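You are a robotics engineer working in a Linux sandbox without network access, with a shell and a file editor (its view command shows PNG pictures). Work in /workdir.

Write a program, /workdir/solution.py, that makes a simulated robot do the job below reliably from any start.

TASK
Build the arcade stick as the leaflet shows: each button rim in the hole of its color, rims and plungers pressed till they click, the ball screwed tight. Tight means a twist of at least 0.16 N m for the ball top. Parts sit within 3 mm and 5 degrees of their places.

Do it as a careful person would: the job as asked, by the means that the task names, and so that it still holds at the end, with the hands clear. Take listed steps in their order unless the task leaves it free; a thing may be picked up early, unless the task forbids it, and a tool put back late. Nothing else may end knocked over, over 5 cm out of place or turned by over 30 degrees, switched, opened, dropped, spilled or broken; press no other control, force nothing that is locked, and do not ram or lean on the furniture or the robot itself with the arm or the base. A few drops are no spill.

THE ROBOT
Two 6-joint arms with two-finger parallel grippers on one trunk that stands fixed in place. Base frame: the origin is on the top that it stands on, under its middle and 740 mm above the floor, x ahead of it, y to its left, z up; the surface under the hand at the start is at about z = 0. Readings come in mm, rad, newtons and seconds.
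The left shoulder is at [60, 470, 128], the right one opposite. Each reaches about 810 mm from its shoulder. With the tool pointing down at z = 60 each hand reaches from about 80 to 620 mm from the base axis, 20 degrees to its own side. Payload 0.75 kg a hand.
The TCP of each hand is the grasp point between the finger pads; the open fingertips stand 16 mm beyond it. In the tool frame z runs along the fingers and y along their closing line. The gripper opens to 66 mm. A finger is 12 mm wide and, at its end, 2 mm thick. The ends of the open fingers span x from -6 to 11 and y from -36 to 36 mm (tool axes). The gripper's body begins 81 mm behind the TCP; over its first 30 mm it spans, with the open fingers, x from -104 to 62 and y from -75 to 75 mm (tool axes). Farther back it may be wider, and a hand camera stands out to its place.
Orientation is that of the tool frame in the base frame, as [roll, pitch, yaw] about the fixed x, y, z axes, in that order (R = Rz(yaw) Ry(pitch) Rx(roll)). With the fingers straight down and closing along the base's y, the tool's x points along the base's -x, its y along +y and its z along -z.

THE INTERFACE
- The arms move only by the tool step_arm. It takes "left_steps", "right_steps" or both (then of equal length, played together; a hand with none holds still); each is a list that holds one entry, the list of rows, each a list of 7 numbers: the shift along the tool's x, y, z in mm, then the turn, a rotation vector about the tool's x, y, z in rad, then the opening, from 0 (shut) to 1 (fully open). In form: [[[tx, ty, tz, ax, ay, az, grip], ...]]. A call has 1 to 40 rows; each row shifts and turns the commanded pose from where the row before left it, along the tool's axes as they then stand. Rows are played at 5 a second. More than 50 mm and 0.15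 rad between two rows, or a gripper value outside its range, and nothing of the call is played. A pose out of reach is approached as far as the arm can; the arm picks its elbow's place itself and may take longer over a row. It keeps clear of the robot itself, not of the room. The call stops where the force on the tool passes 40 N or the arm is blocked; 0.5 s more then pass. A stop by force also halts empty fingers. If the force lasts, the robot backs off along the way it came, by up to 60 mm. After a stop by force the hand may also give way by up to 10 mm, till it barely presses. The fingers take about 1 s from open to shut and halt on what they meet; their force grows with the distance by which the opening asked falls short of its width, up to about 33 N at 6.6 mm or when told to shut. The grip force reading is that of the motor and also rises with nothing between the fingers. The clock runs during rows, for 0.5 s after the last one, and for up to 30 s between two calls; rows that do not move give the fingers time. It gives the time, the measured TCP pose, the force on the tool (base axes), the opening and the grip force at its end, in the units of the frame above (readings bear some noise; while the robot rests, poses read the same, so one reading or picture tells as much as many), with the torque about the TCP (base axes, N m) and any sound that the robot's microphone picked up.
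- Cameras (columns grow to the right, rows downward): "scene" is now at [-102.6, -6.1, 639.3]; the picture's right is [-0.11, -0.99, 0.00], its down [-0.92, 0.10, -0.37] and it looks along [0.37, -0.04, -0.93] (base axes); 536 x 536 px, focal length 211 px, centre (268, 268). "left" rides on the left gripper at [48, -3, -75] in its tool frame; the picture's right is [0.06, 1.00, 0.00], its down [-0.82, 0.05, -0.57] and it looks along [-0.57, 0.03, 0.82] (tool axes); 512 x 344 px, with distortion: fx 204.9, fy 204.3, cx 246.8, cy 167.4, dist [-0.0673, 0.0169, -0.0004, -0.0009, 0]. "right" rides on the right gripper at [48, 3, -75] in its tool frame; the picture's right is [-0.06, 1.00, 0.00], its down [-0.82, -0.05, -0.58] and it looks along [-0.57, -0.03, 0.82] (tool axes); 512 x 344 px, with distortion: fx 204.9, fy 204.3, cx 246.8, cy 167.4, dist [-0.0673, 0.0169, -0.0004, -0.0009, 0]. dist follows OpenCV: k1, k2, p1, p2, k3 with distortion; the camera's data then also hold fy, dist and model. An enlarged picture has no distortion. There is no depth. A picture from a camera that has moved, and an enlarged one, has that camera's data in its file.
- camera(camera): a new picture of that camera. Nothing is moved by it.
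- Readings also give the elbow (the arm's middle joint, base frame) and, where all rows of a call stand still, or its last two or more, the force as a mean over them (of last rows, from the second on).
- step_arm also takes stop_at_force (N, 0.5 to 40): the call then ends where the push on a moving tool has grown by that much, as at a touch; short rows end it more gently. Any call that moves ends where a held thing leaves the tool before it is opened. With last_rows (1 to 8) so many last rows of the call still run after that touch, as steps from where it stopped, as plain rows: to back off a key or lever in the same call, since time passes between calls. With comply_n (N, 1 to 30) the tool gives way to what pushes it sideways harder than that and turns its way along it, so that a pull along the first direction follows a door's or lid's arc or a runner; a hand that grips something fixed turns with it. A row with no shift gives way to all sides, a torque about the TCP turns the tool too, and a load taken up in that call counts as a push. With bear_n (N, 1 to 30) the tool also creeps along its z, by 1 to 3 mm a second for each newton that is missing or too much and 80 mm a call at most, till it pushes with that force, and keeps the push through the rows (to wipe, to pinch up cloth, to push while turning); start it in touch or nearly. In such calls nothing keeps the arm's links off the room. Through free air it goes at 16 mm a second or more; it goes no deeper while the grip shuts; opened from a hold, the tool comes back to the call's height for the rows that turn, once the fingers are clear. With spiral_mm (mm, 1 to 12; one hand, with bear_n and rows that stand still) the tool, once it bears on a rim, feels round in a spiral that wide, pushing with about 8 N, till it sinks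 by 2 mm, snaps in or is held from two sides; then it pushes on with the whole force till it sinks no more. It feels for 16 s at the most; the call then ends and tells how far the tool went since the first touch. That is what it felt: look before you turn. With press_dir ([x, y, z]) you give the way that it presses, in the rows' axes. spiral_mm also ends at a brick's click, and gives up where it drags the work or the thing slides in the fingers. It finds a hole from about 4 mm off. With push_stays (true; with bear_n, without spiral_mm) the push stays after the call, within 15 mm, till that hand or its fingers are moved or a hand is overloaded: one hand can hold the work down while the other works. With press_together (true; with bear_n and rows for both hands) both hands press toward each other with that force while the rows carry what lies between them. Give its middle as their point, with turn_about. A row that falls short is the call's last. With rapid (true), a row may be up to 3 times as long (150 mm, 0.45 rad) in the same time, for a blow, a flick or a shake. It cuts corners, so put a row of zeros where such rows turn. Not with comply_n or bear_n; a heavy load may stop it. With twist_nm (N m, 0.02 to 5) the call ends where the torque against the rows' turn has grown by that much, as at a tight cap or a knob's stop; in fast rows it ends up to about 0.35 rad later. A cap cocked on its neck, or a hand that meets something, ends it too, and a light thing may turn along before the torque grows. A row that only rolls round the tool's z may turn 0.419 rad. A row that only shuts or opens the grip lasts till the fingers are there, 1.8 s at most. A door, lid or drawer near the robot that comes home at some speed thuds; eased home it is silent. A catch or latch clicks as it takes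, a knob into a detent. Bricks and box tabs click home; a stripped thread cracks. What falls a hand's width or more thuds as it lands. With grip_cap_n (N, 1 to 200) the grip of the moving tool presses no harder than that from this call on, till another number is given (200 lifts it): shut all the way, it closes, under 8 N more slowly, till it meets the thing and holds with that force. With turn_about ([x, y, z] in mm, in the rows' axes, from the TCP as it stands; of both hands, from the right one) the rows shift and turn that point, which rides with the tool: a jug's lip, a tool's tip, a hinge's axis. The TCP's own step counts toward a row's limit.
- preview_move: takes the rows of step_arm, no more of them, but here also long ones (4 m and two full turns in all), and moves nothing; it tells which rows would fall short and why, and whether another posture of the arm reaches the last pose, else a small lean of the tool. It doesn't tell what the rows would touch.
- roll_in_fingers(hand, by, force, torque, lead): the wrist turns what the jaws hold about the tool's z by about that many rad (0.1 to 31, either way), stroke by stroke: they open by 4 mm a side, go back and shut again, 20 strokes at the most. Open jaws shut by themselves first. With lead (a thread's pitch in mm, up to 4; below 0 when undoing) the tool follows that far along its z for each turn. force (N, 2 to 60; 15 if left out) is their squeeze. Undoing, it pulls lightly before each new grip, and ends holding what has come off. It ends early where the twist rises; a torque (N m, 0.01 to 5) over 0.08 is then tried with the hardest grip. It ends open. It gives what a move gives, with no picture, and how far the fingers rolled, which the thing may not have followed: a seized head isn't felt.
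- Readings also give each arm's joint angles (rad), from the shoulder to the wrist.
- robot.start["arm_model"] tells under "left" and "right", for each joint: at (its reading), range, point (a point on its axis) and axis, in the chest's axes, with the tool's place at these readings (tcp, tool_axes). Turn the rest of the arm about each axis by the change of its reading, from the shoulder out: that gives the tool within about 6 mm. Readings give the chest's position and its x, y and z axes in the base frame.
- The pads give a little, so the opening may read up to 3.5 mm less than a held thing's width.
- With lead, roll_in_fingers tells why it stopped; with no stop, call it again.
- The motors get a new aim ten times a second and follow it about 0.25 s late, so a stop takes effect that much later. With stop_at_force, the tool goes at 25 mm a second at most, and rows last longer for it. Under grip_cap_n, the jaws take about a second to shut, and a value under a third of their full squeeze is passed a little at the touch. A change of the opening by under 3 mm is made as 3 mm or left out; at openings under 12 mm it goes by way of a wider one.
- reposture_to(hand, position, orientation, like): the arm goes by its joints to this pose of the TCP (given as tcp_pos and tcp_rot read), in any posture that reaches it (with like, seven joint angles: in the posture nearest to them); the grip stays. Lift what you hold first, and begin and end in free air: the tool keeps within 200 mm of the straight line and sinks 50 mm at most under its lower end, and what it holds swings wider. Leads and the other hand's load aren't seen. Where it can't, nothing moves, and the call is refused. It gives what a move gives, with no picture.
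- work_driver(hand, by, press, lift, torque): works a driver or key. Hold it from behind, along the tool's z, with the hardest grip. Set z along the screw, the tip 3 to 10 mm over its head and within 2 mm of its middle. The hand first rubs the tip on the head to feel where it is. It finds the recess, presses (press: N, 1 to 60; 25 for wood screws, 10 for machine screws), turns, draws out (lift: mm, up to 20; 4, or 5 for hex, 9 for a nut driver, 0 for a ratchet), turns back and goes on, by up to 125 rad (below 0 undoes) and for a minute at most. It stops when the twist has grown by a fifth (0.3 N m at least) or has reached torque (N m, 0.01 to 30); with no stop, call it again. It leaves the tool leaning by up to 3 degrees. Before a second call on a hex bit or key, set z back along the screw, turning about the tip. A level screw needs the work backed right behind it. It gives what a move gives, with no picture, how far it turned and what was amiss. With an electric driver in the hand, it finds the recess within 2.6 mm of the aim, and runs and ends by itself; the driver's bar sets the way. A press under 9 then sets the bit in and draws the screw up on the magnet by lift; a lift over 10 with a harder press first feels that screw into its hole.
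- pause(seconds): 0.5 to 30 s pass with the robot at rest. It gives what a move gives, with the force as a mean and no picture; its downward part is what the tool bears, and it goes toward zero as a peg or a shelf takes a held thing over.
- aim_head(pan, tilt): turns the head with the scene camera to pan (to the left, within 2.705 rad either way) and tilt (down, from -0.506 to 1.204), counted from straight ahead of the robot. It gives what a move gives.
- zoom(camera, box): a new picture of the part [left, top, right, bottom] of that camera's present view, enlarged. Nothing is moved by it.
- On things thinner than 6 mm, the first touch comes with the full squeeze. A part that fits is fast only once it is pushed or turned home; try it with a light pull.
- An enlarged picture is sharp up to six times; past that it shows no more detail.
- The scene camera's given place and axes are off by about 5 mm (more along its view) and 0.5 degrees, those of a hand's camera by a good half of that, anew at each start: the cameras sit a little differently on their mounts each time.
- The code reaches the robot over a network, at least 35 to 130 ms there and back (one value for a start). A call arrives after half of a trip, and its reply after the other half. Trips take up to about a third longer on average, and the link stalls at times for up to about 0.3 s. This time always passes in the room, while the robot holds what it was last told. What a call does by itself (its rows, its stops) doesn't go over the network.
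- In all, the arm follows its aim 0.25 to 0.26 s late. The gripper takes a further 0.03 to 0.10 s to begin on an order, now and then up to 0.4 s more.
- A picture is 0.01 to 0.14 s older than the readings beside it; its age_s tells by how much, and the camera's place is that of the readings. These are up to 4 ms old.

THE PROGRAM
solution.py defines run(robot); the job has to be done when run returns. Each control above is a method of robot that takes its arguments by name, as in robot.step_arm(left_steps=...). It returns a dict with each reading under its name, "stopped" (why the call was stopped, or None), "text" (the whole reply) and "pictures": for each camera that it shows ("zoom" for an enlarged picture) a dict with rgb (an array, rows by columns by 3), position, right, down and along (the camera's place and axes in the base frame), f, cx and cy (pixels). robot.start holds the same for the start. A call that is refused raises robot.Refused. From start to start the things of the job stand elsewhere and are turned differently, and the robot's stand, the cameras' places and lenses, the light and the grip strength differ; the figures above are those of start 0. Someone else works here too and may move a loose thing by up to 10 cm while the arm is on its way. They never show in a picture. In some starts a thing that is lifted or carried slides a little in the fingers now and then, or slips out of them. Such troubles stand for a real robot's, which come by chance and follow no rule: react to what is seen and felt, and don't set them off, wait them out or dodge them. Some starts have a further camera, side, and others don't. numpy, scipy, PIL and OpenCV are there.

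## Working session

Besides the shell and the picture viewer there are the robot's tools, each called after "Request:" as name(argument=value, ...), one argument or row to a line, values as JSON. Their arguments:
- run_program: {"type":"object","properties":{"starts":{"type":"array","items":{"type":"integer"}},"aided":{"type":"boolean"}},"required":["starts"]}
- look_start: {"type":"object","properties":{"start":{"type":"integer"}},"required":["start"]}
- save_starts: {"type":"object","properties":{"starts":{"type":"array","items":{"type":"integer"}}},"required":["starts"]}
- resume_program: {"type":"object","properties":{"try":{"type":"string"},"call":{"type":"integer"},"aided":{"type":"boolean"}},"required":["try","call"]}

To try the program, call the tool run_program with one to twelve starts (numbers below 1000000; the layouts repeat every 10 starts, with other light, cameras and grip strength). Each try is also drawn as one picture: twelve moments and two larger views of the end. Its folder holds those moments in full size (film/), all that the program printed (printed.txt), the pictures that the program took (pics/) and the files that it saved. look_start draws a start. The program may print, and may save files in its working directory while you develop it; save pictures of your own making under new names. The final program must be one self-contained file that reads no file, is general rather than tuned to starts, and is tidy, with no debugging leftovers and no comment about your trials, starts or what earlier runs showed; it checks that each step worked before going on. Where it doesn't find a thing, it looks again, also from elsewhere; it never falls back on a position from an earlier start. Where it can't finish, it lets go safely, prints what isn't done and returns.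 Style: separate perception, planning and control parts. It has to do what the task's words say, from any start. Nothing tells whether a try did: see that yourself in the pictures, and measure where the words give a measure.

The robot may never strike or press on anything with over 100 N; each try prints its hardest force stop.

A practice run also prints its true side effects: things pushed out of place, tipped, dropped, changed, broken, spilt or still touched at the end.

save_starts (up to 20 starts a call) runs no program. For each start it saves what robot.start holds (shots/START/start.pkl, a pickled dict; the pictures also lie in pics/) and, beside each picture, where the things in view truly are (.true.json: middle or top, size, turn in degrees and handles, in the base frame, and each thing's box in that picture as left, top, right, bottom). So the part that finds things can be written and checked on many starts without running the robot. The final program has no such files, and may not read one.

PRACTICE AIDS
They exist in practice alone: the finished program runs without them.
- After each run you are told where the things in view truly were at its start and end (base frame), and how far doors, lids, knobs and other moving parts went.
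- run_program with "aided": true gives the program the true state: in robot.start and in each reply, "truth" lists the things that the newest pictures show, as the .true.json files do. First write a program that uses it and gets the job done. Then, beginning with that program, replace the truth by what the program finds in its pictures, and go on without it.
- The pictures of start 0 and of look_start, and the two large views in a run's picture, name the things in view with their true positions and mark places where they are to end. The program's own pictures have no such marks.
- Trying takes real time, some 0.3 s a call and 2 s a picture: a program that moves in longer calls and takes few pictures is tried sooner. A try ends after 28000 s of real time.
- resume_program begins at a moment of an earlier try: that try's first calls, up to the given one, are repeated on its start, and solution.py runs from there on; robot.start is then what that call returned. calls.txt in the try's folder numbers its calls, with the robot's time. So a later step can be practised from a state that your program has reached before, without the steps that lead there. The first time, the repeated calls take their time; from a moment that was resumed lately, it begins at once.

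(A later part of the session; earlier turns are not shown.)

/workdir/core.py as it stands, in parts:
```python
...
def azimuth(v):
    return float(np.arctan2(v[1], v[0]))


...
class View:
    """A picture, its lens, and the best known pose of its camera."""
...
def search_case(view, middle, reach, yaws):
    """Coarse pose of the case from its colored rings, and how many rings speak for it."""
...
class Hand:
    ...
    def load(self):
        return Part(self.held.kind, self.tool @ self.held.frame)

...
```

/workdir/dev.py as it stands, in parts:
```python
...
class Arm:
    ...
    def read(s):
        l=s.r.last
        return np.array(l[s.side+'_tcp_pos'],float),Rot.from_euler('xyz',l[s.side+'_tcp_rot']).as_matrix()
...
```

View /workdir/a.png

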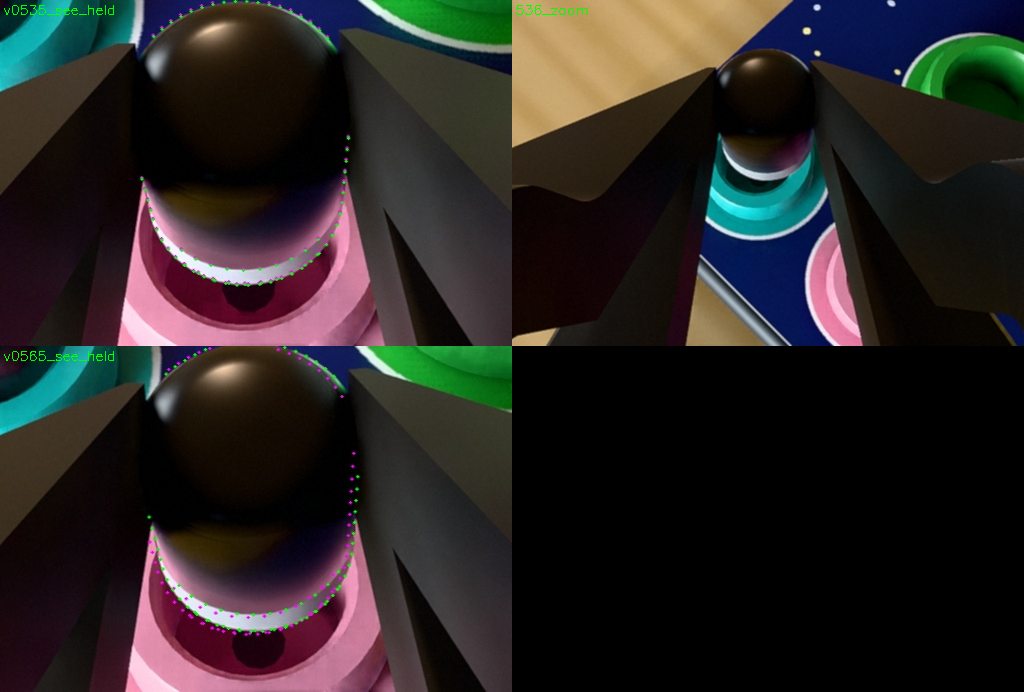

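```bash
cd /workdir && cat > t_ins.py <<'EOF'
import sys,re,glob,numpy as np
num=lambda s:[float(x) for x in re.findall(r'-?\d+\.?\d*',s)]
for d in [x for a in sys.argv[1:] for x in sorted(glob.glob(f'/workdir/runs/{a}*'))]:
    L=open(d+'/out.txt').read().split('\n'); out=[]
    for i,l in enumerate(L):
        if l.startswith('== '): name=l.split('from')[0].split(' ',3)[3]; pz=np.array(num(l.split('place z')[1]))
        if 'sink rest' in l and any(' case ' in x for x in L[i-14:i]) and not any('PLACED' in x or 'sink rest' in x for x in L[i-10:i]):
            j=i-1
            while 'creep' in L[j] or 'heard' in L[j]: j-=1
            if ' case ' not in L[j]: continue
            C=np.array([num(x.split('z=')[1])[1:4] for x in L[j+1:i] if 'creep' in x])
            blocked=int((C[2:,2]>1.6).sum()); rest=num(l)[-1]
            if blocked>=1 or rest>2 and 'ball' not in name:
                print(d[-3:],num(l)[0],name,'lean',round(np.degrees(np.arccos(-pz[2]))),'blocked',blocked,'rest',rest,'case',L[j].split()[2],'offs',' '.join('(%.1f %.1f %.1f)'%tuple(c) for c in C[1:]))
            out.append(1)
    print(d[-3:],len(out),'insertions')
EOF
python3 t_ins.py 029 | cut -c1-220
```

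```text
103 249.0 green rim in its hole  lean 38 blocked 1 rest -1.5 case 107 offs (0.5 -0.0 0.5) (0.1 0.3 -0.8) (0.1 -0.1 2.0) (0.3 0.7 -0.6) (0.5 0.9 -1.5)
103 337.0 red rim in its hole  lean 14 blocked 1 rest 0.2 case 169 offs (0.7 0.2 -1.4) (0.3 0.6 0.4) (0.1 0.2 2.1) (-0.7 -0.1 -1.9)
103 381.0 purple rim in its hole  lean 38 blocked 3 rest 4.8 case 121 offs (-0.4 0.4 -3.1) (-0.2 -0.6 2.0) (-0.2 -0.6 2.5) (-0.2 -0.6 2.4)
103 396.0 purple rim in its hole  lean 38 blocked 3 rest 4.1 case 122 offs (-0.1 1.5 -3.7) (0.4 -0.1 1.6) (0.4 -0.2 2.6) (0.4 -0.3 2.5) (0.4 -0.7 2.7)
103 457.0 orange rim in its hole  lean 23 blocked 1 rest -0.0 case 162 offs (-0.5 -0.1 0.6) (-0.4 -0.4 1.8) (-0.5 -1.1 0.5) (-0.2 -0.1 -1.0) (-0.8 0.5 -0.4)
103 503.0 blue rim in its hole  lean 14 blocked 1 rest -2.3 case 74 offs (0.1 0.5 0.7) (-0.3 -1.1 0.4) (0.5 -1.1 1.8) (0.1 0.9 0.7) (-0.3 0.3 0.1) (-0.0 -0.8 0.9) (-0.0 -0.8 0.7) (-0.1 -0.9 -2.3)
103 548.0 black plunger in the teal rim  lean 60 blocked 3 rest 6.2 case 141 offs (-0.0 0.4 0.6) (-0.4 0.4 -0.2) (-0.5 0.3 2.4) (-0.4 0.3 2.4) (-0.5 0.4 2.5)
103 637.0 black plunger in the pink rim  lean 60 blocked 3 rest 5.4 case 163 offs (0.8 -0.2 0.5) (1.0 -0.2 -0.6) (1.4 -0.6 2.0) (0.9 -0.6 2.6) (0.5 -0.7 2.3)
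103 653.0 black plunger in the pink rim  lean 60 blocked 3 rest -1.7 case 163 offs (0.6 -0.4 -0.0) (0.5 -0.3 0.2) (0.6 -0.2 1.7) (0.6 -0.3 2.4) (0.6 -0.4 2.4) (0.9 -0.5 -4.4)
103 910.0 white plunger in the blue rim  lean 0 blocked 1 rest -0.7 case 129 offs (-0.8 0.4 -0.8) (-0.7 0.1 -0.0) (-0.9 0.4 1.8) (0.1 0.0 -0.3) (-0.6 -0.5 -0.7)
103 1073.0 ball on the shaft  lean 0 blocked 2 rest 6.2 case 79 offs (-0.8 -0.1 -0.3) (0.4 -0.2 0.3) (0.2 0.5 0.2) (0.2 0.5 2.5) (0.1 0.5 2.5)
103 23 insertions
104 158.0 teal rim in its hole  lean 38 blocked 1 rest 0.0 case 58 offs (0.5 0.2 -0.8) (1.1 -0.1 1.9) (-0.6 0.6 -2.0) (-0.6 -0.3 1.3) (-1.1 -0.7 1.0) (-0.4 -0.1 0.0)
104 335.0 red rim in its hole  lean 30 blocked 1 rest 0.5 case 139 offs (-0.2 0.2 -2.2) (-0.1 0.4 -0.4) (0.3 -0.5 1.7) (-0.2 0.2 0.4)
104 468.0 blue rim in its hole  lean 8 blocked 1 rest -0.5 case 123 offs (-0.5 1.0 -1.8) (-0.4 -1.0 1.5) (-0.1 -1.1 1.4) (0.0 -0.9 2.0) (-0.2 0.4 -2.1)
104 606.0 black plunger in the pink rim  lean 52 blocked 3 rest 5.5 case 90 offs (-0.0 0.2 -1.4) (-0.2 0.7 1.3) (0.1 0.6 2.3) (0.0 0.5 2.5) (0.0 0.5 2.4)
104 621.0 black plunger in the pink rim  lean 52 blocked 3 rest 6.2 case 95 offs (-0.2 -0.1 -0.2) (0.1 -0.4 0.2) (0.3 -0.3 2.5) (0.1 0.3 2.7) (0.5 1.2 2.5)
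104 1020.0 ball on the shaft  lean 0 blocked 2 rest 5.9 case 165 offs (-0.0 0.5 0.5) (0.7 -0.2 -1.1) (0.5 0.4 0.5) (0.5 0.4 2.5) (0.5 0.4 2.5)
104 21 insertions
105 4 insertions
106 181.0 teal rim in its hole  lean 14 blocked 1 rest 0.3 case 87 offs (0.2 0.6 -0.7) (0.5 1.2 -2.0) (0.6 1.0 2.1) (0.8 0.2 0.6) (1.0 -0.3 0.3)
106 275.0 green rim in its hole  lean 23 blocked 3 rest 4.9 case 195 offs (-0.6 -0.3 0.1) (-0.6 -0.4 0.9) (0.5 -0.3 0.9) (0.4 -0.2 2.4) (0.4 -0.1 2.4) (0.1 -0.1 2.2)
106 290.0 green rim in its hole  lean 23 blocked 3 rest 4.6 case 203 offs (0.6 -0.2 -0.7) (0.3 -0.4 -0.6) (0.2 -0.3 2.3) (0.1 -0.3 2.4) (0.1 -0.3 2.6)
106 430.0 purple rim in its hole  lean 23 blocked 1 rest -0.2 case 84 offs (-0.2 -0.4 -1.5) (-0.5 0.1 -2.0) (-0.3 -0.1 2.1) (-0.4 -0.2 -0.2)
106 860.0 white plunger in the green rim  lean 23 blocked 1 rest -0.1 case 191 offs (0.7 0.5 -2.0) (0.6 0.6 0.5) (0.7 0.6 2.5) (0.3 0.5 0.2) (0.3 0.3 -0.1)
106 904.0 white plunger in the yellow rim  lean 23 blocked 1 rest -0.4 case 159 offs (1.2 0.7 4.2) (0.8 0.7 2.1) (-1.0 0.3 0.1) (-0.6 -0.1 1.1) (-0.6 0.1 0.4) (-0.5 -0.2 0.2) (-0.4 0.2 0.4) (-0.5 0.1 -0.4)
106 1027.0 white plunger in the orange rim  lean 14 blocked 2 rest -3.2 case 165 offs (-0.1 0.4 0.3) (-0.3 0.2 -0.4) (-0.2 0.4 0.6) (-0.1 0.2 2.3) (-0.3 0.3 2.4) (-0.2 -0.0 -4.5)
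106 1176.0 ball on the shaft  lean 0 blocked 2 rest 5.9 case 76 offs (0.2 0.1 -2.0) (-0.6 0.3 -0.4) (-0.7 0.1 2.4) (-0.7 0.2 2.4)
106 21 insertions
107 4 insertions
108 283.0 yellow rim in its hole  lean 14 blocked 1 rest -1.9 case 175 offs (-0.5 0.5 -1.0) (-0.1 -0.0 1.0) (0.0 -0.7 -0.0) (0.0 -0.9 2.0) (-0.1 -0.9 0.7) (-0.5 -0.5 -1.9)
108 501.0 black plunger in the teal rim  lean 52 blocked 1 rest -0.3 case 43 offs (-0.4 -0.1 -0.3) (-0.1 0.8 1.0) (-0.1 0.7 2.3) (-0.4 -0.3 -3.1) (-0.3 0.4 -0.3)
108 542.0 black plunger in the pink rim  lean 52 blocked 3 rest 7.0 case 89 offs (0.6 0.1 0.2) (0.4 0.2 1.1) (-0.1 0.1 2.0) (-0.0 0.1 2.5) (0.2 0.4 2.6)
108 557.0 black plunger in the pink rim  lean 52 blocked 3 rest 6.4 case 106 offs (-0.6 0.6 0.4) (-0.2 0.1 0.1) (-0.3 0.2 2.5) (-0.4 0.2 2.3) (-0.3 0.3 2.5)
108 571.0 black plunger in the pink rim  lean 52 blocked 3 rest 6.0 case 95 offs (0.8 -1.5 -2.0) (0.9 -0.8 1.8) (0.9 -0.5 2.6) (1.0 0.1 2.6)
108 12 insertions
109 205.0 pink rim in its hole  lean 23 blocked 1 rest 0.5 case 115 offs (-0.8 0.5 -0.3) (-0.8 0.5 -1.9) (-0.0 -0.4 1.6) (-0.0 -0.5 1.7) (-0.0 -0.6 0.5)
109 423.0 orange rim in its hole  lean 8 blocked 1 rest -0.3 case 160 offs (-1.0 0.2 -3.0) (0.0 0.5 1.9) (-0.6 0.2 -0.2) (-0.3 -0.3 -0.3)
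109 9 insertions
110 358.0 green rim in its hole  lean 23 blocked 1 rest -0.2 case 162 offs (-0.5 1.1 -1.9) (-0.0 -1.0 2.3) (0.1 -0.7 0.2) (-0.5 0.5 -1.8)
110 4 insertions
111 154.0 teal rim in its hole  lean 14 blocked 1 rest 0.6 case 55 offs (-0.5 1.1 -0.7) (0.2 -0.4 0.9) (0.4 -1.1 2.0) (0.1 -0.2 -0.3) (-0.3 0.1 0.2)
111 543.0 black plunger in the pink rim  lean 60 blocked 3 rest -0.9 case 144 offs (-0.7 -0.0 0.4) (-0.2 -0.5 -1.0) (0.3 -0.6 2.0) (0.4 -0.7 2.3) (0.4 -0.7 2.4) (-0.4 -0.9 -3.1)
111 665.0 white plunger in the red rim  lean 14 blocked 1 rest -1.7 case 167 offs (0.0 -0.3 -3.1) (-0.7 -0.2 1.3) (-0.3 -0.4 2.1) (-0.1 -0.2 1.1) (-0.3 -0.1 0.7) (-0.3 -0.0 -1.7)
111 938.0 ball on the shaft  lean 0 blocked 2 rest 6.1 case 54 offs (0.2 0.7 -1.9) (0.1 0.0 1.0) (-0.2 0.0 1.0) (-0.2 0.0 2.5) (-0.2 0.0 2.5)
111 19 insertions
112 4 insertions
```

```bash
cd /workdir && R=runs/029_start; awk '/^== .*ball on the shaft/{c++} c>=1' ${R}104/out.txt | cut -c1-190 | sed -n '1,125p' | grep -v "creep z" ; grep -E "roll|PLACED ball" ${R}103/out.txt | cut -c1-100 | tail -22
```

```text
== [973] t=1251/1421 ball on the shaft from [ 461.9 -385.7   11.6] [0. 0. 1.] arm 1 via [150.  160.   16.3] [0. 0. 1.] cost 16.3 pick z [0.0, 0.38, -0.92] place z [0.19, 0.33, -0.92]
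 [974] t=1260/1425 move right [ 455.8 -387.6   71.9] off [ 1.4 -1.  -1.2 -0.4  0.1 -0.1]
  [976] identify red -> ball 0.97 [ 460.2 -386.9   15.9] [0. 0. 1.]
   [982] gap 0 -> 32.6 [ 460.1 -389.3   23.1]
   [983] rise 52.0 [ 460.5 -389.8   73.8]
 [984] t=1276/1436 move right [148.8 153.2  76.6] off [ 1.2 -3.2 -1.8 -0.5  0.2 -0.2]
  [985] see_held fit ball 1.0 moved [-1.1 -0.4  0.8  0.   0.   0. ] mid [150.1 151.7  68.4]
   held [ 7.1  0.7 21.5] [-21.7  -0.  -53. ] w 32.6
   [992] sink rest 8.3
   [994] gap 51.0 -> 50.6 [149.6 159.3  22.7]
   [995] rise 52.0 [150.  158.3  75.8]
== [995] t=1287/1445 ball on the shaft from [149.7 160.5  16.6] [-0. -0.  1.] arm 0 final cost 0.1 pick z [0.0, 0.0, -1.0] place z [0.0, 0.0, -1.0]
 [996] t=1293/1448 move right [ 349.2 -465.3  200. ] off [-1.3 -0.8 -1.1 -0.4  0.4 -0.1]
 [997] t=1297/1450 move left [148.  166.5  74.4] off [-2.3 -2.1 -4.1 -0.1 -0.1 -0.1]
  [999] identify red -> ball 0.98 [150.3 160.5  14.7] [0. 0. 1.]
   [1005] gap 0 -> 32.6 [150.1 157.9  21.5]
   [1006] rise 52.0 [149.6 155.7  70.7]
 [1007] t=1310/1463 move left [238.   50.9 158.1] off [ 0.4 -1.7 -3.   0.1  0.1  0. ]
  [1009] see_held fit ball 0.98 moved [-0.6 -0.9  2.4  0.   0.   0. ] mid [236.9  46.8 137.4]
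   held [ 2.1 -0.7 20.6] [ -0.3   0.  -57.3] w 32.6
  [1010] case 157 moved [-0.5  0.1 -0.1  0.  -0.2 -0.2]
  [1013] see_held fit ball 0.98 moved [-0.4  0.4 -0.2  0.   0.   0. ] mid [238.8  47.2 118.5]
   held [ 2.4 -0.2 20.8] [ -0.3   0.  -57.3] w 32.6
  [1014] case 165 moved [-0.  -0.2 -0.2  0.1 -0.2  0. ]
   [1020] creepT z=108.6 [ 0.5  0.4  2.5 -0.1 -0.1  0.1] trim [-0.  -0.2  0.9] F [ 4.  -4.7 18.2]
   [1020] sink rest 5.9
   [1021] roll 1.14 True 0.237 twist 0.02 [241.6  44.3 111.1]
   [1023] gap 47.0 -> 46.4 [241.   43.8 111.1]
   [1024] roll -2.74 True 2.969 twist 0.04 [240.8  43.3 111.4]
   [1025] rise 24 [240.5  42.  134.4]
  [1026] case 68 moved [-0.3  0.  -1.   0.3  0.1 -0.2]
  [1026] see_placed fit ball 0.96 moved [-0.1  0.4  2.7  0.   0.   0. ] mid [239.9  46.1 106.5]
  [1026] PLACED ball on the shaft 6.1 0.96
   [1031] gap 0 -> 32.2 [240.1  45.2 111.7]
  [1032] step_arm: stopped in row 2 (left hand): the torque grew by the amount asked; the commanded pose is now the measured one left hand out of reach, approached as far as the arm can: row
   [1032] roll -0.48 False 3.018 twist -0.01 [240.2  45.3 111.7]
   [1033] gap 47.0 -> 47.3 [240.1  45.4 111.8]
  [1034] step_arm:  left hand out of reach, approached as far as the arm can: row 1 (row 1: joint 6 at its end (1 is at the shoulder); short by 2.0 mm and 0.349 rad)
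   [1034] roll -5.52 False 3.018 twist -0.43 [241.8  45.9 112. ]
   [1035] rise 24 [243.4  45.9 145.9]
  [1037] case 76 moved [-0.2  0.1 -1.4  0.6  0.3 -0. ]
  [1037] see_placed fit ball 0.97 moved [-0.1  0.5  3.3  0.   0.   0. ] mid [239.9  46.1 107.3]
  [1037] PLACED ball on the shaft 6.7 0.97
   [1042] gap 0 -> 32.2 [239.8  46.2 111.9]
   [1043] roll 0.04 True 2.986 twist 0.0 [239.8  46.2 111.9]
   [1044] roll 0.04 True 2.944 twist 0.05 [239.8  46.2 111.9]
   [1045] roll 0.04 True 2.904 twist 0.08 [239.8  46.2 111.9]
   [1046] roll 0.04 True 2.866 twist 0.11 [239.8  46.2 111.9]
   [1047] roll 0.04 True 2.826 twist 0.06 [239.8  46.2 111.9]
   [1048] roll 0.04 True 2.787 twist 0.12 [239.8  46.2 111.9]
   [1049] roll 0.04 True 2.749 twist 0.05 [239.8  46.2 111.9]
   [1050] roll 0.04 True 2.705 twist 0.08 [239.8  46.2 111.9]
   [1051] roll 0.04 True 2.663 twist 0.11 [239.8  46.2 111.9]
   [1052] roll 0.04 True 2.625 twist 0.05 [239.8  46.2 111.9]
   [1053] roll 0.04 True 2.583 twist 0.11 [239.9  46.2 111.9]
   [1054] roll 0.04 True 2.541 twist 0.08 [239.9  46.2 111.8]
   [1055] roll 0.04 True 2.508 twist 0.08 [239.9  46.2 111.9]
   [1056] roll 0.04 True 2.466 twist 0.06 [239.9  46.2 111.9]
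   [1057] roll 0.04 True 2.426 twist 0.08 [239.9  46.2 111.9]
   [1058] roll 0.04 True 2.386 twist 0.11 [239.9  46.1 111.9]
   [1059] roll 0.04 True 2.349 twist 0.12 [239.9  46.1 111.9]
   [1060] roll 0.04 True 2.304 twist 0.06 [239.9  46.1 111.8]
   [1061] roll 0.04 True 2.264 twist 0.07 [239.9  46.1 111.8]
   [1062] roll 0.04 True 2.227 twist 0.06 [239.9  46.1 111.8]
   [1063] roll 0.04 True 2.19 twist 0.12 [239.9  46.1 111.8]
   [1064] roll 0.04 True 2.15 twist 0.1 [239.9  46.1 111.8]
   [1065] roll 0.04 True 2.107 twist 0.1 [239.9  46.1 111.8]
   [1066] roll 0.04 True 2.068 twist 0.09 [239.9  46.1 111.8]
   [1067] roll 0.04 True 2.026 twist 0.04 [240.   46.1 111.7]
   [1068] roll 0.04 True 1.986 twist 0.08 [240.   46.1 111.8]
   [1069] roll 0.04 True 1.946 twist 0.11 [240.   46.1 111.8]
   [1070] roll 0.04 True 1.908 twist 0.09 [240.   46.1 111.8]
   [1071] roll 0.04 True 1.871 twist 0.12 [240.   46.1 111.8]
   [1072] roll 0.04 True 1.826 twist 0.07 [240.   46.1 111.7]
   [1073] roll 0.67 True 1.159 twist 0.06 [240.   46.  111.7]
   [1075] gap 47.0 -> 47.2 [240.2  46.  111.8]
  [1076] step_arm:  left hand out of reach, approached as far as the arm can: row 6 (row 6: joint 6 at its end (1 is at the shoulder); short by 1.0 mm and 0.279 rad)
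   [1076] roll -3.66 False 3.018 twist -0.45 [240.5  46.1 112.1]
   [1077] rise 24 [241.1  44.7 150.4]
  [1079] case 76 moved [ 0.3 -0.2 -1.2  0.7  0.3 -0. ]
  [1079] see_placed fit ball 0.99 moved [-0.1  0.5  3.   0.   0.   0. ] mid [240.1  45.9 107.2]
  [1079] PLACED ball on the shaft 6.4 0.99
   [1084] gap 0 -> 32.4 [240.2  45.4 112. ]
  [1085] step_arm: stopped in row 2 (left hand): the torque grew by the amount asked; the commanded pose is now the measured one left hand out of reach, approached as far as the arm can: row
   [1085] roll -0.51 False 3.018 twist 0.0 [240.3  45.4 111.9]
   [1086] gap 47.0 -> 47.3 [240.1  45.5 112.1]
  [1087] step_arm:  left hand out of reach, approached as far as the arm can: row 1 (row 1: joint 6 at its end (1 is at the shoulder); short by 3.0 mm and 0.349 rad)
   [1087] roll -5.52 False 3.018 twist -0.45 [241.8  45.2 112.2]
   [1088] rise 24 [243.   44.6 146.1]
  [1090] case 73 moved [-0.1  0.1 -1.3  0.6  0.3  0. ]
  [1090] see_placed fit ball 1.0 moved [-0.2  0.5  2.9  0.   0.   0. ] mid [240.   46.1 106.9]
   [1184] roll 2.89 True 2.487 twist 0.02 [151.5 -29.1 106.2]
   [1187] roll -2.89 True -0.387 twist -0.03 [152.  -30.5 105.1]
  [1189] PLACED ball on the shaft 1.5 0.79
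   [1195] roll 2.88 True 2.496 twist 0.07 [151.6 -29.4 107.6]
   [1198] roll -2.89 True -0.389 twist -0.03 [152.7 -29.6 107. ]
  [1200] PLACED ball on the shaft 2.0 0.72
   [1206] roll 2.89 True 2.494 twist 0.1 [151.9 -29.8 107.7]
   [1209] roll -2.89 True -0.386 twist -0.06 [153.4 -30.2 107. ]
  [1211] PLACED ball on the shaft 1.6 0.72
   [1217] roll 2.87 True 2.492 twist 0.06 [151.8 -30.2 107.9]
   [1220] roll -2.89 True -0.396 twist -0.04 [152.3 -30.8 107.2]
  [1222] PLACED ball on the shaft 1.0 0.76
   [1228] roll 2.9 False 1.873 twist -0.15 [151.2 -29.1 106. ]
   [1230] roll -2.25 True -0.382 twist 0.03 [151.4 -29.3 105.9]
  [1233] PLACED ball on the shaft 0.8 0.86
   [1239] roll 0.04 True -0.363 twist 0.22 [151.5 -28.4 109.1]
   [1240] roll 0.04 True -0.33 twist 0.31 [151.6 -28.4 109.1]
   [1241] roll 0.04 True -0.291 twist 0.36 [151.6 -28.4 109.1]
   [1242] roll 0.04 True -0.255 twist 0.37 [151.6 -28.4 109.1]
   [1243] roll 0.04 True -0.218 twist 0.4 [151.7 -28.5 109.1]
   [1244] roll 0.01 True -0.201 twist 0.4 [151.7 -28.4 109.1]
  [1247] PLACED ball on the shaft 0.9 0.85
```

```bash
cd /workdir && R=runs/029_start; for x in "103 975" "106 567" "106 603" "106 639" "110 219"; do set -- $x; grep -B9 "\[$2\] case" $R$1/out.txt | grep -E "==|case|held \[" | cut -c1-150; grep -h "\[$2\] case" $R$1/out.txt >/dev/null || grep -B3 "is not where" $R$1/out.txt | head -8; done; for x in "103 430" "104 737" "109 227" "106 708"; do set -- $x; echo "## $1"; grep -B11 -A1 "\[$2\] step_arm" $R$1/out.txt | grep -v "creep z=1" | cut -c1-130; done
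```

```text
   held [19.2 -0.8 22.5] [-46.4  -0.  -33.6] w 13.0
  [975] case 30 moved [ 0.5 -0.2  0.3 -0.   0.2  0. ]
   held [17.1 -0.4 24.5] [-42.2   0.  -38.7] w 16.4
  [567] case 33 moved [ 0.8 -0.1 -1.   0.6 -0.5 -0.1]
 [543] t=739/867 move right [  53.3 -328.7   67.2] off [ 0.2  3.1  1.4  0.3  0.  -0. ]
   [544] creep z=55.2 [-0.4  3.2  1.3  0.3  0.  -0.1] trim [ 0.  -0.1  0.4] F [-0.3  2.5  6.6]
  [545] identify black -> black plunger 0.61 [  62.  -338.5   11.8] [0. 0. 1.]
black plunger in the teal rim: the black plunger is not where it was
--
  [566] see_held fit black plunger 0.95 moved [ 0.9  1.7 -0.   4.5 -1.2 -0. ] mid [452.5  62.6  98.4]
   held [17.1 -0.4 24.5] [-42.2   0.  -38.7] w 16.4
  [567] case 33 moved [ 0.8 -0.1 -1.   0.6 -0.5 -0.1]
 [543] t=739/867 move right [  53.3 -328.7   67.2] off [ 0.2  3.1  1.4  0.3  0.  -0. ]
   [544] creep z=55.2 [-0.4  3.2  1.3  0.3  0.  -0.1] trim [ 0.  -0.1  0.4] F [-0.3  2.5  6.6]
  [545] identify black -> black plunger 0.61 [  62.  -338.5   11.8] [0. 0. 1.]
black plunger in the teal rim: the black plunger is not where it was
--
  [566] see_held fit black plunger 0.95 moved [ 0.9  1.7 -0.   4.5 -1.2 -0. ] mid [452.5  62.6  98.4]
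   held [17.1 -0.4 24.5] [-42.2   0.  -38.7] w 16.4
  [567] case 33 moved [ 0.8 -0.1 -1.   0.6 -0.5 -0.1]
   held [-10.2   0.1  29.8] [ 34.2  -0.  -46. ] w 27.6
  [215] case 45 moved [-0.6 -0.7 -0.2 -0.5 -0.   0.3]
   held [-10.1  -0.3  29.4] [ 34.   -0.  -46.1] w 27.6
  [219] case 37 moved [ 0.6 -0.4 -3.8 -5.3 -0.1 -0.3]
## 103
   [421] creep z=90.0 [ 1.3  0.1 -0.8  0.   0.1 -0.2] trim [ 0.4 -0.3 -0.1] F [0.2 0.3 6.2]
   [422] creep z=84.0 [-0.   0.3  0.5  0.  -0.2 -0.1] trim [ 0.3 -0.2 -0.1] F [0.8 1.1 6.1]
   [423] creep z=80.0 [-0.1  0.7  0.4 -0.1 -0.2  0.8] trim [ 0.3 -0.3  0. ] F [0.4 1.1 7.2]
   [424] creep z=77.5 [-0.4 -0.4  0.3 -0.1 -0.2  0.3] trim [ 0.3 -0.2 -0. ] F [1.5 1.5 5.6]
   [425] creep z=74.8 [-0.4 -0.1  2.5  0.  -0.3  0.3] trim [ 0.3 -0.   0.1] F [-0.3 -0.3 14.9]
  [426] step_arm:  heard: snap
   [426] creepT z=74.3 [-0.6 -0.5  2.1  0.  -0.3  0.4] trim [0.3 0.3 0.2] F [-2.  -3.2 24. ]
   [426] sink rest 8.3
   [427] push [ 0.1  0.   0.   0.1 -0.  -0. ] F [-0.7  1.9 31.9]
   [428] push [ 0.1  0.1  0.   0.1 -0.  -0.1] F [ 1.1  0.8 32.6]
   [429] push [ 0.   0.1  0.   0.1 -0.2 -0.1] F [ 1.1 -1.9 32.7]
  [430] step_arm: stopped in row 1 (right hand): the force on the tool passed its limit at 40 N (the readings are from after the s
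   [430] push [ 0.   0.2  0.1  0.2 -0.1 -0.1] F [-0.4  1.9  4.3]
## 104
   [728] creep z=82.0 [-0.3  0.7  2.  -0.1  0.2 -0.1] trim [-0.  -0.  -0.3] F [ 3.3  6.7 15.3]
  [729] step_arm:  heard: snap
   [729] creep z=80.9 [-0.6  0.8  2.2  0.2 -0.   0.1] trim [-0.   0.1 -0.2] F [ 3.1  5.2 16.9]
   [729] sink rest 8.1
   [730] push [ 0.  -0.1  0.  -0.1 -0.1  0. ] F [ 1.2  6.8 20. ]
   [731] push [-0.1 -0.2  0.   0.1 -0.3  0.1] F [ 0.8  2.8 21.1]
   [732] push [-0.1 -0.2  0.   0.2 -0.4  0.1] F [ 1.5  3.5 22.2]
   [733] push [-0.1 -0.3  0.   0.2 -0.4  0.1] F [ 4.5  8.  25.6]
   [734] push [-0.1 -0.2  0.   0.2 -0.4  0.1] F [ 4.4  8.4 30. ]
   [735] push [-0.1 -0.3  0.   0.2 -0.4  0.1] F [ 2.6  5.4 30.9]
   [736] push [-0.1 -0.3  0.   0.2 -0.4  0.2] F [ 0.5  2.4 31.5]
  [737] step_arm: stopped in row 1 (right hand): the force on the tool passed its limit at 40 N (the readings are from after the s
   [737] push [-0.4 -1.1  0.1  0.1 -0.3  0.2] F [-0.6 -1.3 -0.6]
## 109
   [217] creep z=81.4 [-0.1 -0.3 -0.3  0.   0.  -0.4] trim [-0.  -0.1 -0. ] F [ 1.4 -5.3  5.2]
   [218] creep z=78.0 [ 0.5 -0.5  1.8 -0.3 -0.2 -0.1] trim [-0.  0. -0.] F [ 1.1 -1.7  5.7]
   [219] creep z=76.8 [ 0.5 -0.7  2.8 -0.3 -0.3 -0. ] trim [0.  0.1 0. ] F [-1.3  4.7  6.3]
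   [219] sink rest 10.3
   [220] push [-0.1  0.1 -0.3 -0.1  0.2  0.1] F [-0.9 -0.5 11.2]
   [221] push [-0.1  0.6 -0.2  0.   0.3  0.1] F [ 3.9 -9.2 15.3]
   [222] push [-0.2  0.7 -0.3  0.1  0.3 -0. ] F [  6.3 -14.7  19.2]
   [223] push [-0.4  0.8 -0.4  0.1  0.4  0. ] F [ 1.7 -5.3 18.3]
   [224] push [-0.6  0.7 -0.5  0.   0.3 -0. ] F [  9.4 -17.5  25.3]
   [225] push [-0.8  0.5 -1.2  0.2  0.2 -0.1] F [ 3.  -6.5 22.6]
   [226] push [-0.9  0.6 -1.3  0.2  0.2 -0.1] F [  8.4 -18.9  26.1]
  [227] step_arm: stopped in row 1 (left hand): the force on the tool passed its limit at 40 N (the readings are from after the st
   [227] push [-0.4  0.9 -1.2  0.1  0.1 -0. ] F [ 1.  -0.7  2.6]
## 106
   [698] creep z=89.3 [-1.1 -1.   0.2  0.2 -0.1  1.5] trim [ 0.2  0.2 -0.5] F [ 0.  -1.2  5. ]
   [699] creep z=86.5 [ 0.3 -0.7  0.9 -0.1 -0.6  1.9] trim [ 0.2  0.3 -0.6] F [ 2.  -1.4  5.2]
   [700] creep z=84.4 [ 0.2 -1.   2.5 -0.1 -0.8  1.7] trim [ 0.3  0.5 -0.8] F [ 8.9 -6.8 11.7]
   [700] sink rest 9.6
   [701] push [-0.6  0.5 -0.2  0.2  0.2  0. ] F [-1.   1.9 10.6]
   [702] push [-0.8  0.8 -0.4  0.3  0.2  0. ] F [-1.4  2.7 11.7]
   [703] push [-1.   1.  -0.3  0.3  0.4  0.1] F [ 1.4 -1.9 15.5]
   [704] push [-1.   1.  -0.5  0.2  0.4  0.1] F [10.9 -9.8 22.3]
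   [705] push [-1.   1.  -0.5  0.3  0.3  0.1] F [ 3.2 -4.  19.8]
   [706] push [-1.1  1.1 -0.5  0.3  0.3 -0.1] F [ 4.7 -4.9 22.3]
   [707] push [-1.1  1.1 -0.5  0.3  0.3 -0.1] F [ 9.8 -9.9 25.8]
  [708] step_arm: stopped in row 1 (left hand): the force on the tool passed its limit at 40 N (the readings are from after the st
   [708] push [-0.9  0.4  0.2  0.   0.4 -0.1] F [-3.3  2.8 -1.6]
```

```bash
cd /workdir && for d in runs/029*; do echo $d $(grep -A1 "heard: snap" $d/out.txt | grep -E "push|creep" | sed 's/.*F \[//; s/\]//' | awk '{printf "%d ", $3}'); done; grep -h " case [0-9]" runs/029*/out.txt | awk '{print int($3/10)*10}' | sort -n | uniq -c | head -8
```

```text
runs/029_start103 22 27 23 26 13 24 19 22 24 18 16 18 27 22 22 22
runs/029_start104 23 18 20 24 16 18 19 20 26 19 27 16 19 29 15 19
runs/029_start105 23 24 17 21
runs/029_start106 21 20 14 16 18 24 22 19 13 15 17 16 21 14 13 17
runs/029_start107 20 24 19 15
runs/029_start108 28 22 24 24 17 14 20 20 12
runs/029_start109 23 2 19 15 16 18 26 17 19
runs/029_start110 25 30 27 25
runs/029_start111 20 16 22 21 28 19 29 26 32 15 20 16 20 29 27 23
runs/029_start112 25 15 15 21
      5 30
     12 40
     26 50
     27 60
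     41 70
     37 80
     37 90
     26 100
```

```bash
cd /workdir && R=runs/029_start; for s in 103 105; do awk '/identify/{exit} {print}' $R$s/out.txt | grep -vE "^ \[[0-9]+\] t=.* move" | cut -c1-150;  grep -m3 " move " $R$s/out.txt; done; cat > t_sp.py <<'EOF'
from devrun import *
import json,glob,sys
from PIL import Image
for d in sys.argv[1:]:
    for f in sorted(glob.glob(f'runs/{d}/pics/*_scene.png')):
        p=json.load(open(f[:-3]+'json')); p['rgb']=np.array(Image.open(f))
        c,s=search_case(View(p),(270,0),260,np.radians(np.arange(0,360,2)))
        print(f,c[:2,3],round(np.degrees(azimuth(c[:3,0]))),round(s,2))
EOF
python3 t_sp.py 029_start103 029_start105 028_start102
```

```text
  [1] camera:  taken
  [14] step_arm:  left hand out of reach, approached as far as the arm can: row 7 (row 7: the arm is stretched; short by 7.0 mm and 0.087 rad)
  [17] camera:  taken
  cal [0.09, 0.08, 0.09, 0.09, 0.07, 0.06, 0.1] [-2.1  0.2 -0.1  3.1 -0.2  0.2] [-0.1 -3.5  2.1] [12.6 -5.   0.1] [0.05, -0.12]
  cal [0.07, 0.09, 0.09, 0.1, 0.07, 0.12, 0.14, 0.12] [-2.2 -0.  -0.1  3.2 -0.3  0.2] [-0.2 -3.6  2.3] [13.1 -4.8  0.1] [0.19, -0.06]
  cal [0.08, 0.07, 0.1, 0.2, 0.12, 0.07, 0.13] [-0.5  0.1 -0.2 -2.4 -0.7 -3.8] [ 3.1 -2.2  1.2] [-10.2  -0.6  -0.1] [-0.23, -0.06]
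  cal [0.08, 0.07, 0.1, 0.2, 0.11, 0.08, 0.13, 0.08] [-0.6  0.  -0.1 -2.4 -0.7 -3.9] [ 3.1 -2.2  1.3] [-10.3  -0.6  -0. ] [-0.22, -0.06]
  [68] camera:  taken
 [3] t=4/5 move right [ 350. -470.  200.] off [ 2.   0.3 -1.2  0.1  0.1  0.1]
 [5] t=12/12 move left [182.   -9.5 146.8] off [-1.4  1.7 -2.6  0.5  0.2 -0.1]
 [8] t=16/16 move left [189.6 -35.6 157.3] off [-0.3  0.4 -2.2  0.3 -0.2 -0.1]
  [1] camera:  taken
  cal [0.06, 0.08, 0.11, 0.11, 0.1, 0.08, 0.1] [-1.4  0.  -0.5 -3.7  0.1 -1.9] [-4.1 -0.1  4.8] [ -0.9 -30.2   0.4] [-0.01, -0.05]
  cal [0.05, 0.08, 0.12, 0.11, 0.11, 0.07, 0.13, 0.1] [-1.4 -0.  -0.5 -3.7  0.1 -1.9] [-4.1 -0.1  4.8] [ -1.1 -30.3   0.3] [0.01, -0.03]
  [33] step_arm:  right hand out of reach, approached as far as the arm can: row 18 (row 18: the arm is stretched; short by 24.0 mm and 0.017 rad)
  [37] camera:  taken
  cal [0.06, 0.05, 0.06, 0.07, 0.06, 0.07, 0.07] [ 0.8  0.2 -0.5 -3.6  0.1 -1.6] [-4.3 -0.1  4.6] [3.4 5.2 0.1] [-0.21, -0.03]
  cal [0.06, 0.05, 0.07, 0.07, 0.07, 0.07, 0.07, 0.07] [ 0.8  0.2 -0.5 -3.6  0.1 -1.7] [-4.2 -0.2  4.6] [3.5 5.3 0.1] [-0.21, -0.03]
  cal [0.07, 0.09, 0.13, 0.07, 0.08, 0.09, 0.06] [ 1.   0.  -0.3 -4.3 -0.5 -5.9] [ 3.8 -0.3 -4.7] [-2.   5.8 -0.2] [-0.2, 0.17]
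  cal [0.07, 0.09, 0.12, 0.07, 0.09, 0.09, 0.05, 0.07] [ 1.  -0.  -0.3 -4.3 -0.5 -5.8] [ 3.9 -0.3 -4.7] [-1.6  5.7 -0.2] [-0.24, 0.17]
  [88] camera:  taken
 [3] t=5/5 move right [ 350.1 -470.2  200. ] off [-0.1 -0.8 -0.9  0.2 -0.3 -0.2]
 [5] t=10/11 move left [309.9  40.7 146.8] off [ 0.1  0.6 -1.5  0.4  0.3 -0.1]
 [8] t=14/15 move left [360.2  50.6 214.4] off [ 0.4 -0.3 -2.3  0.3  0.1  0.1]
runs/029_start103/pics/000_scene.png [182. -64.] -82 5.64
runs/029_start103/pics/001_scene.png [182. -64.] -82 5.62
runs/029_start103/pics/020_scene.png [ 180. -122.] -84 5.46
runs/029_start103/pics/082_scene.png [ 180. -122.] -84 5.48
runs/029_start103/pics/1033_scene.png [ 178. -122.] -84 4.89
runs/029_start105/pics/000_scene.png [324. -12.] -90 6.24
runs/029_start105/pics/001_scene.png [324. -12.] -90 6.22
runs/029_start105/pics/047_scene.png [346.  34.] -88 5.91
runs/029_start105/pics/110_scene.png [346.  34.] -88 5.91
runs/028_start102/pics/000_scene.png [274.   6.] -92 5.61
runs/028_start102/pics/001_scene.png [274.   6.] -92 5.61
runs/028_start102/pics/012_scene.png [270. -52.] -92 5.54
runs/028_start102/pics/075_scene.png [270. -52.] -92 5.54
```

```bash
cd /workdir && ls && wc -l src/* && cat build.sh && cat src/a_head.py src/b_kit.py
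```

```text
__pycache__
a.png
b.png
build.sh
c.png
cal.pkl
core.py
dev.py
devrun.py
ed.py
exp1.py
exp2.py
fit1.pkl
fit1.py
full.py
m0.png
m1.png
mk.py
montage.py
offl.py
old
pics
plot.py
runs
shots
solution.py
src
start0
summ.py
t_arm.py
t_ball.py
t_ball2.py
t_cal.py
t_cal2.py
t_cal3.py
t_case.py
t_col.py
t_fing.py
t_fing2.py
t_fric.py
t_fric2.py
t_fric3.py
t_id.py
t_id2.py
t_id3.py
t_id4.py
t_ins.py
t_j.py
t_k.py
t_k2.py
t_k3.py
t_lab.py
t_leaf.py
t_leaf2.py
t_multi.py
t_plan.py
t_ring.py
t_route.py
t_shape.py
t_sp.py
t_sv.py
t_sv2.py
t_tri.py
t_tri2.py
tile.py
tri.pkl
truth.py
   77 src/a_head.py
  118 src/b_kit.py
  221 src/c_view.py
  137 src/d_outline.py
  146 src/e_find.py
  192 src/f_bench.py
  147 src/k_arm.py
   77 src/l_room.py
  190 src/m_plan.py
  195 src/p_hand.py
  157 src/q_scout.py
  267 src/r_job.py
   11 src/z_run.py
 1935 total
#!/bin/bash
cd /workdir; cat src/[a-z]_*.py > core.py
"""Builds the arcade stick kit: rims, plungers, dust cover, sleeve and ball.

Lengths are in mm, angles in rad.  A pose is a 4 x 4 matrix.  The "world" is the base frame
as the case anchors it: each hand learns from its own pictures of the case how its true pose
differs from its readings.  The file has four parts: the kit, perception, planning, control.
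"""
from contextlib import suppress
from dataclasses import dataclass
from functools import lru_cache

import cv2
import numpy as np
from scipy.ndimage import grey_dilation, maximum_filter1d
from scipy.optimize import lsq_linear
from scipy.spatial.transform import Rotation

UP = np.array([0.0, 0.0, 1.0])


def unit(v):
    return np.asarray(v, float) / np.linalg.norm(v, axis=-1, keepdims=True)


def turn(vector):
    return cv2.Rodrigues(np.asarray(vector, float))[0]


def turn_vector(matrix):
    return Rotation.from_matrix(matrix).as_rotvec()


def turn_onto(axis, other):
    """The smallest turn that lays one unit vector on another."""
    normal = np.cross(axis, other)
    sine = np.linalg.norm(normal)
    return turn(normal * np.arctan2(sine, axis @ other) / max(sine, 1e-12))


def pose(position=(0, 0, 0), axes=np.eye(3)):
    result = np.eye(4)
    result[:3, :3], result[:3, 3] = axes, position
    return result


def inverse(frame):
    return pose(-frame[:3, :3].T @ frame[:3, 3], frame[:3, :3].T)


def apply(frame, points):
    return np.asarray(points, float) @ frame[:3, :3].T + frame[:3, 3]


def nudge(frame, change):
    """The pose shifted by change[:3] and turned about its own origin by change[3:]."""
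    return pose(frame[:3, 3] + change[:3], turn(change[3:]) @ frame[:3, :3])


def difference(frame, other):
    """The change that nudges the other pose onto this one."""
    return np.r_[frame[:3, 3] - other[:3, 3], turn_vector(frame[:3, :3] @ other[:3, :3].T)]


def wrap(angle):
    return (angle + np.pi) % (2 * np.pi) - np.pi


def heading(angle):
    return np.array([np.cos(angle), np.sin(angle), 0.0])


def azimuth(v):
    return float(np.arctan2(v[1], v[0]))


def read_tool(reply, side):
    axes = Rotation.from_euler("xyz", reply[side + "_tcp_rot"]).as_matrix()
    return pose(reply[side + "_tcp_pos"], axes)


def across(axis):
    """Two unit vectors at right angles to the axis and to each other; the first one is level."""
    first = unit(np.cross(UP, axis) if abs(axis[2]) < 0.999 else np.cross([0, 1, 0], axis))
    return first, np.cross(axis, first)


def along_axis(foot, axis=UP):
    """The pose of a round part from the middle of its foot and its axis."""
    return pose(foot, np.column_stack([*across(unit(axis)), unit(axis)]))


def circle(radius, height, count=48):
    angles = np.linspace(0, 2 * np.pi, count, endpoint=False)
    return np.stack([radius * np.cos(angles), radius * np.sin(angles), 0 * angles + height], -1)


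# ----------------------------------------------------------------------------------------------
# The kit.  The case's frame lies in the middle of its top, x toward the buttons, z up.
# ----------------------------------------------------------------------------------------------

CASE_TOP = 52.0
CASE_HALF = np.array([149.0, 91.0])
HOLES = {"teal": (112, 62), "pink": (68, 62), "green": (80, 8), "yellow": (32, 12),
         "red": (-16, 2), "purple": (76, -42), "orange": (28, -38), "blue": (-20, -48)}
SMALL = ("teal", "pink")
SHAFT, SHAFT_TOP = np.array([-96.0, -18.0, 0.0]), 42.0
# Hue in degrees and saturation of the colors.
TINTS = {"teal": (174, 0.75), "pink": (341, 0.42), "green": (117, 0.7), "yellow": (49, 0.87),
         "red": (2, 0.85), "purple": (277, 0.68), "orange": (26, 0.9), "blue": (216, 0.78),
         "white": (40, 0.05)}
# The white circles printed on the top: middle, radius, width of the line.
CIRCLES = [(xy, 19.0 if name in SMALL else 22.0, 1.2) for name, xy in HOLES.items()]
CIRCLES.append((SHAFT[:2], 33.5, 5.0))
# The leaflet is a wedge; its frame lies in the middle of its front foot, x away from the reader.
LEAFLET_HALF, LEAFLET_DEPTH, LEAFLET_TOP = 210.0, 220.0, np.array([132.0, 270.0])
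UPWARD, OUTWARD, DOWNWARD = (0, 1), (1, 0), (0, -1)


@dataclass(eq=False)
class Kind:
    """A sort of part.  All are round; their frame lies in the middle of the foot."""
    name: str
    color: str
    pieces: list             # convex pieces, each by the (radius, height) of its corners
    creases: list            # edges inside the silhouette: radius, height, the way they face
    hold: float              # the fingertips stay this far above the foot
    band: float = None       # the height of a grey band
    either_way: bool = False

    def __post_init__(self):
        corners = [corner for piece in self.pieces for corner in piece]
        self.radius, self.height = np.max(corners, axis=0)
        self.points = np.concatenate([circle(r, h, 24) for r, h in corners])
        self.middle = UP * self.height / 2


def rim_kind(color):
    r = 14.5 if color in SMALL else 17.5
    flange, body = [(r, 16), (r, 23), (r - 1, 24)], [(r - 5.1, 0), (r - 3.1, 2.7), (r - 3.1, 16)]
    creases = [(r - 1, 24, UPWARD), (r - 4, 24, UPWARD), (r - 5.1, 0, DOWNWARD)]
    return Kind(color + " rim", color, [flange, body], creases, hold=17.0)


def plunger_kind(color, r):
    body = [(r - 1.1, 0), (r, 2), (r, 20), (r - 1.3, 22)]
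    creases = [(r, 2.2, OUTWARD), (r, 5.8, OUTWARD)]
    return Kind(color + " plunger", color, [body], creases, hold=12.0, band=4.0)


RIMS = {color: rim_kind(color) for color in HOLES}
BLACK, WHITE = plunger_kind("black", 8.8), plunger_kind("white", 11.95)
COVER = Kind("dust cover", "black", [[(18.9, 0), (18.9, 3.5)]], [], hold=-1.2, either_way=True)
SLEEVE = Kind("sleeve", "red", [[(7.45, 0), (7.45, 28)]], [(5.9, 28, UPWARD), (5.9, 0, DOWNWARD)],
              hold=13.0, either_way=True)
BALL_CENTRE = 15.1
BALL = Kind("ball", "red", [[(17.5 * np.sin(a), BALL_CENTRE - 17.5 * np.cos(a))
                             for a in np.linspace(0.53, np.pi, 21)]], [], hold=6.0)
KINDS = [*RIMS.values(), BLACK, WHITE, COVER, SLEEVE, BALL]


@dataclass(eq=False)
class Step:
    """A step of the leaflet: a kind of part, and where in the case's frame its foot is to end."""
    kind: Kind
    where: str
    seat: np.ndarray
    entry: float             # this far above its seat, the foot meets what takes it
    drop: float              # the fingers bring it down to this far above its seat

    def __str__(self):
        return f"{self.kind.name} {self.where}"


STEPS = [Step(RIMS[color], "in its hole", np.r_[xy, -16.0], 16, 2.5) for color, xy in HOLES.items()]
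STEPS += [Step(BLACK if color in SMALL else WHITE, f"in the {color} rim", np.r_[xy, -7.0], 15, 5.5)
          for color, xy in HOLES.items()]
STEPS += [Step(kind, "on the shaft", SHAFT + UP * height, SHAFT_TOP - height, drop)
          for kind, height, drop in ((COVER, 0.0, 3), (SLEEVE, 3.5, 2), (BALL, 32.5, 6.8))]
TWIST = 0.38   # N m at the wrist: well over the 0.16 that the ball needs, with the joint's friction


@dataclass(eq=False)
class Part:
    kind: Kind
    frame: np.ndarray

    @property
    def points(self):
        return apply(self.frame, self.kind.points)

    @property
    def middle(self):
        return apply(self.frame, self.kind.middle)

    def flipped(self):
        return Part(self.kind, self.frame @ pose(2 * self.kind.middle, np.diag([1.0, -1, -1])))
```

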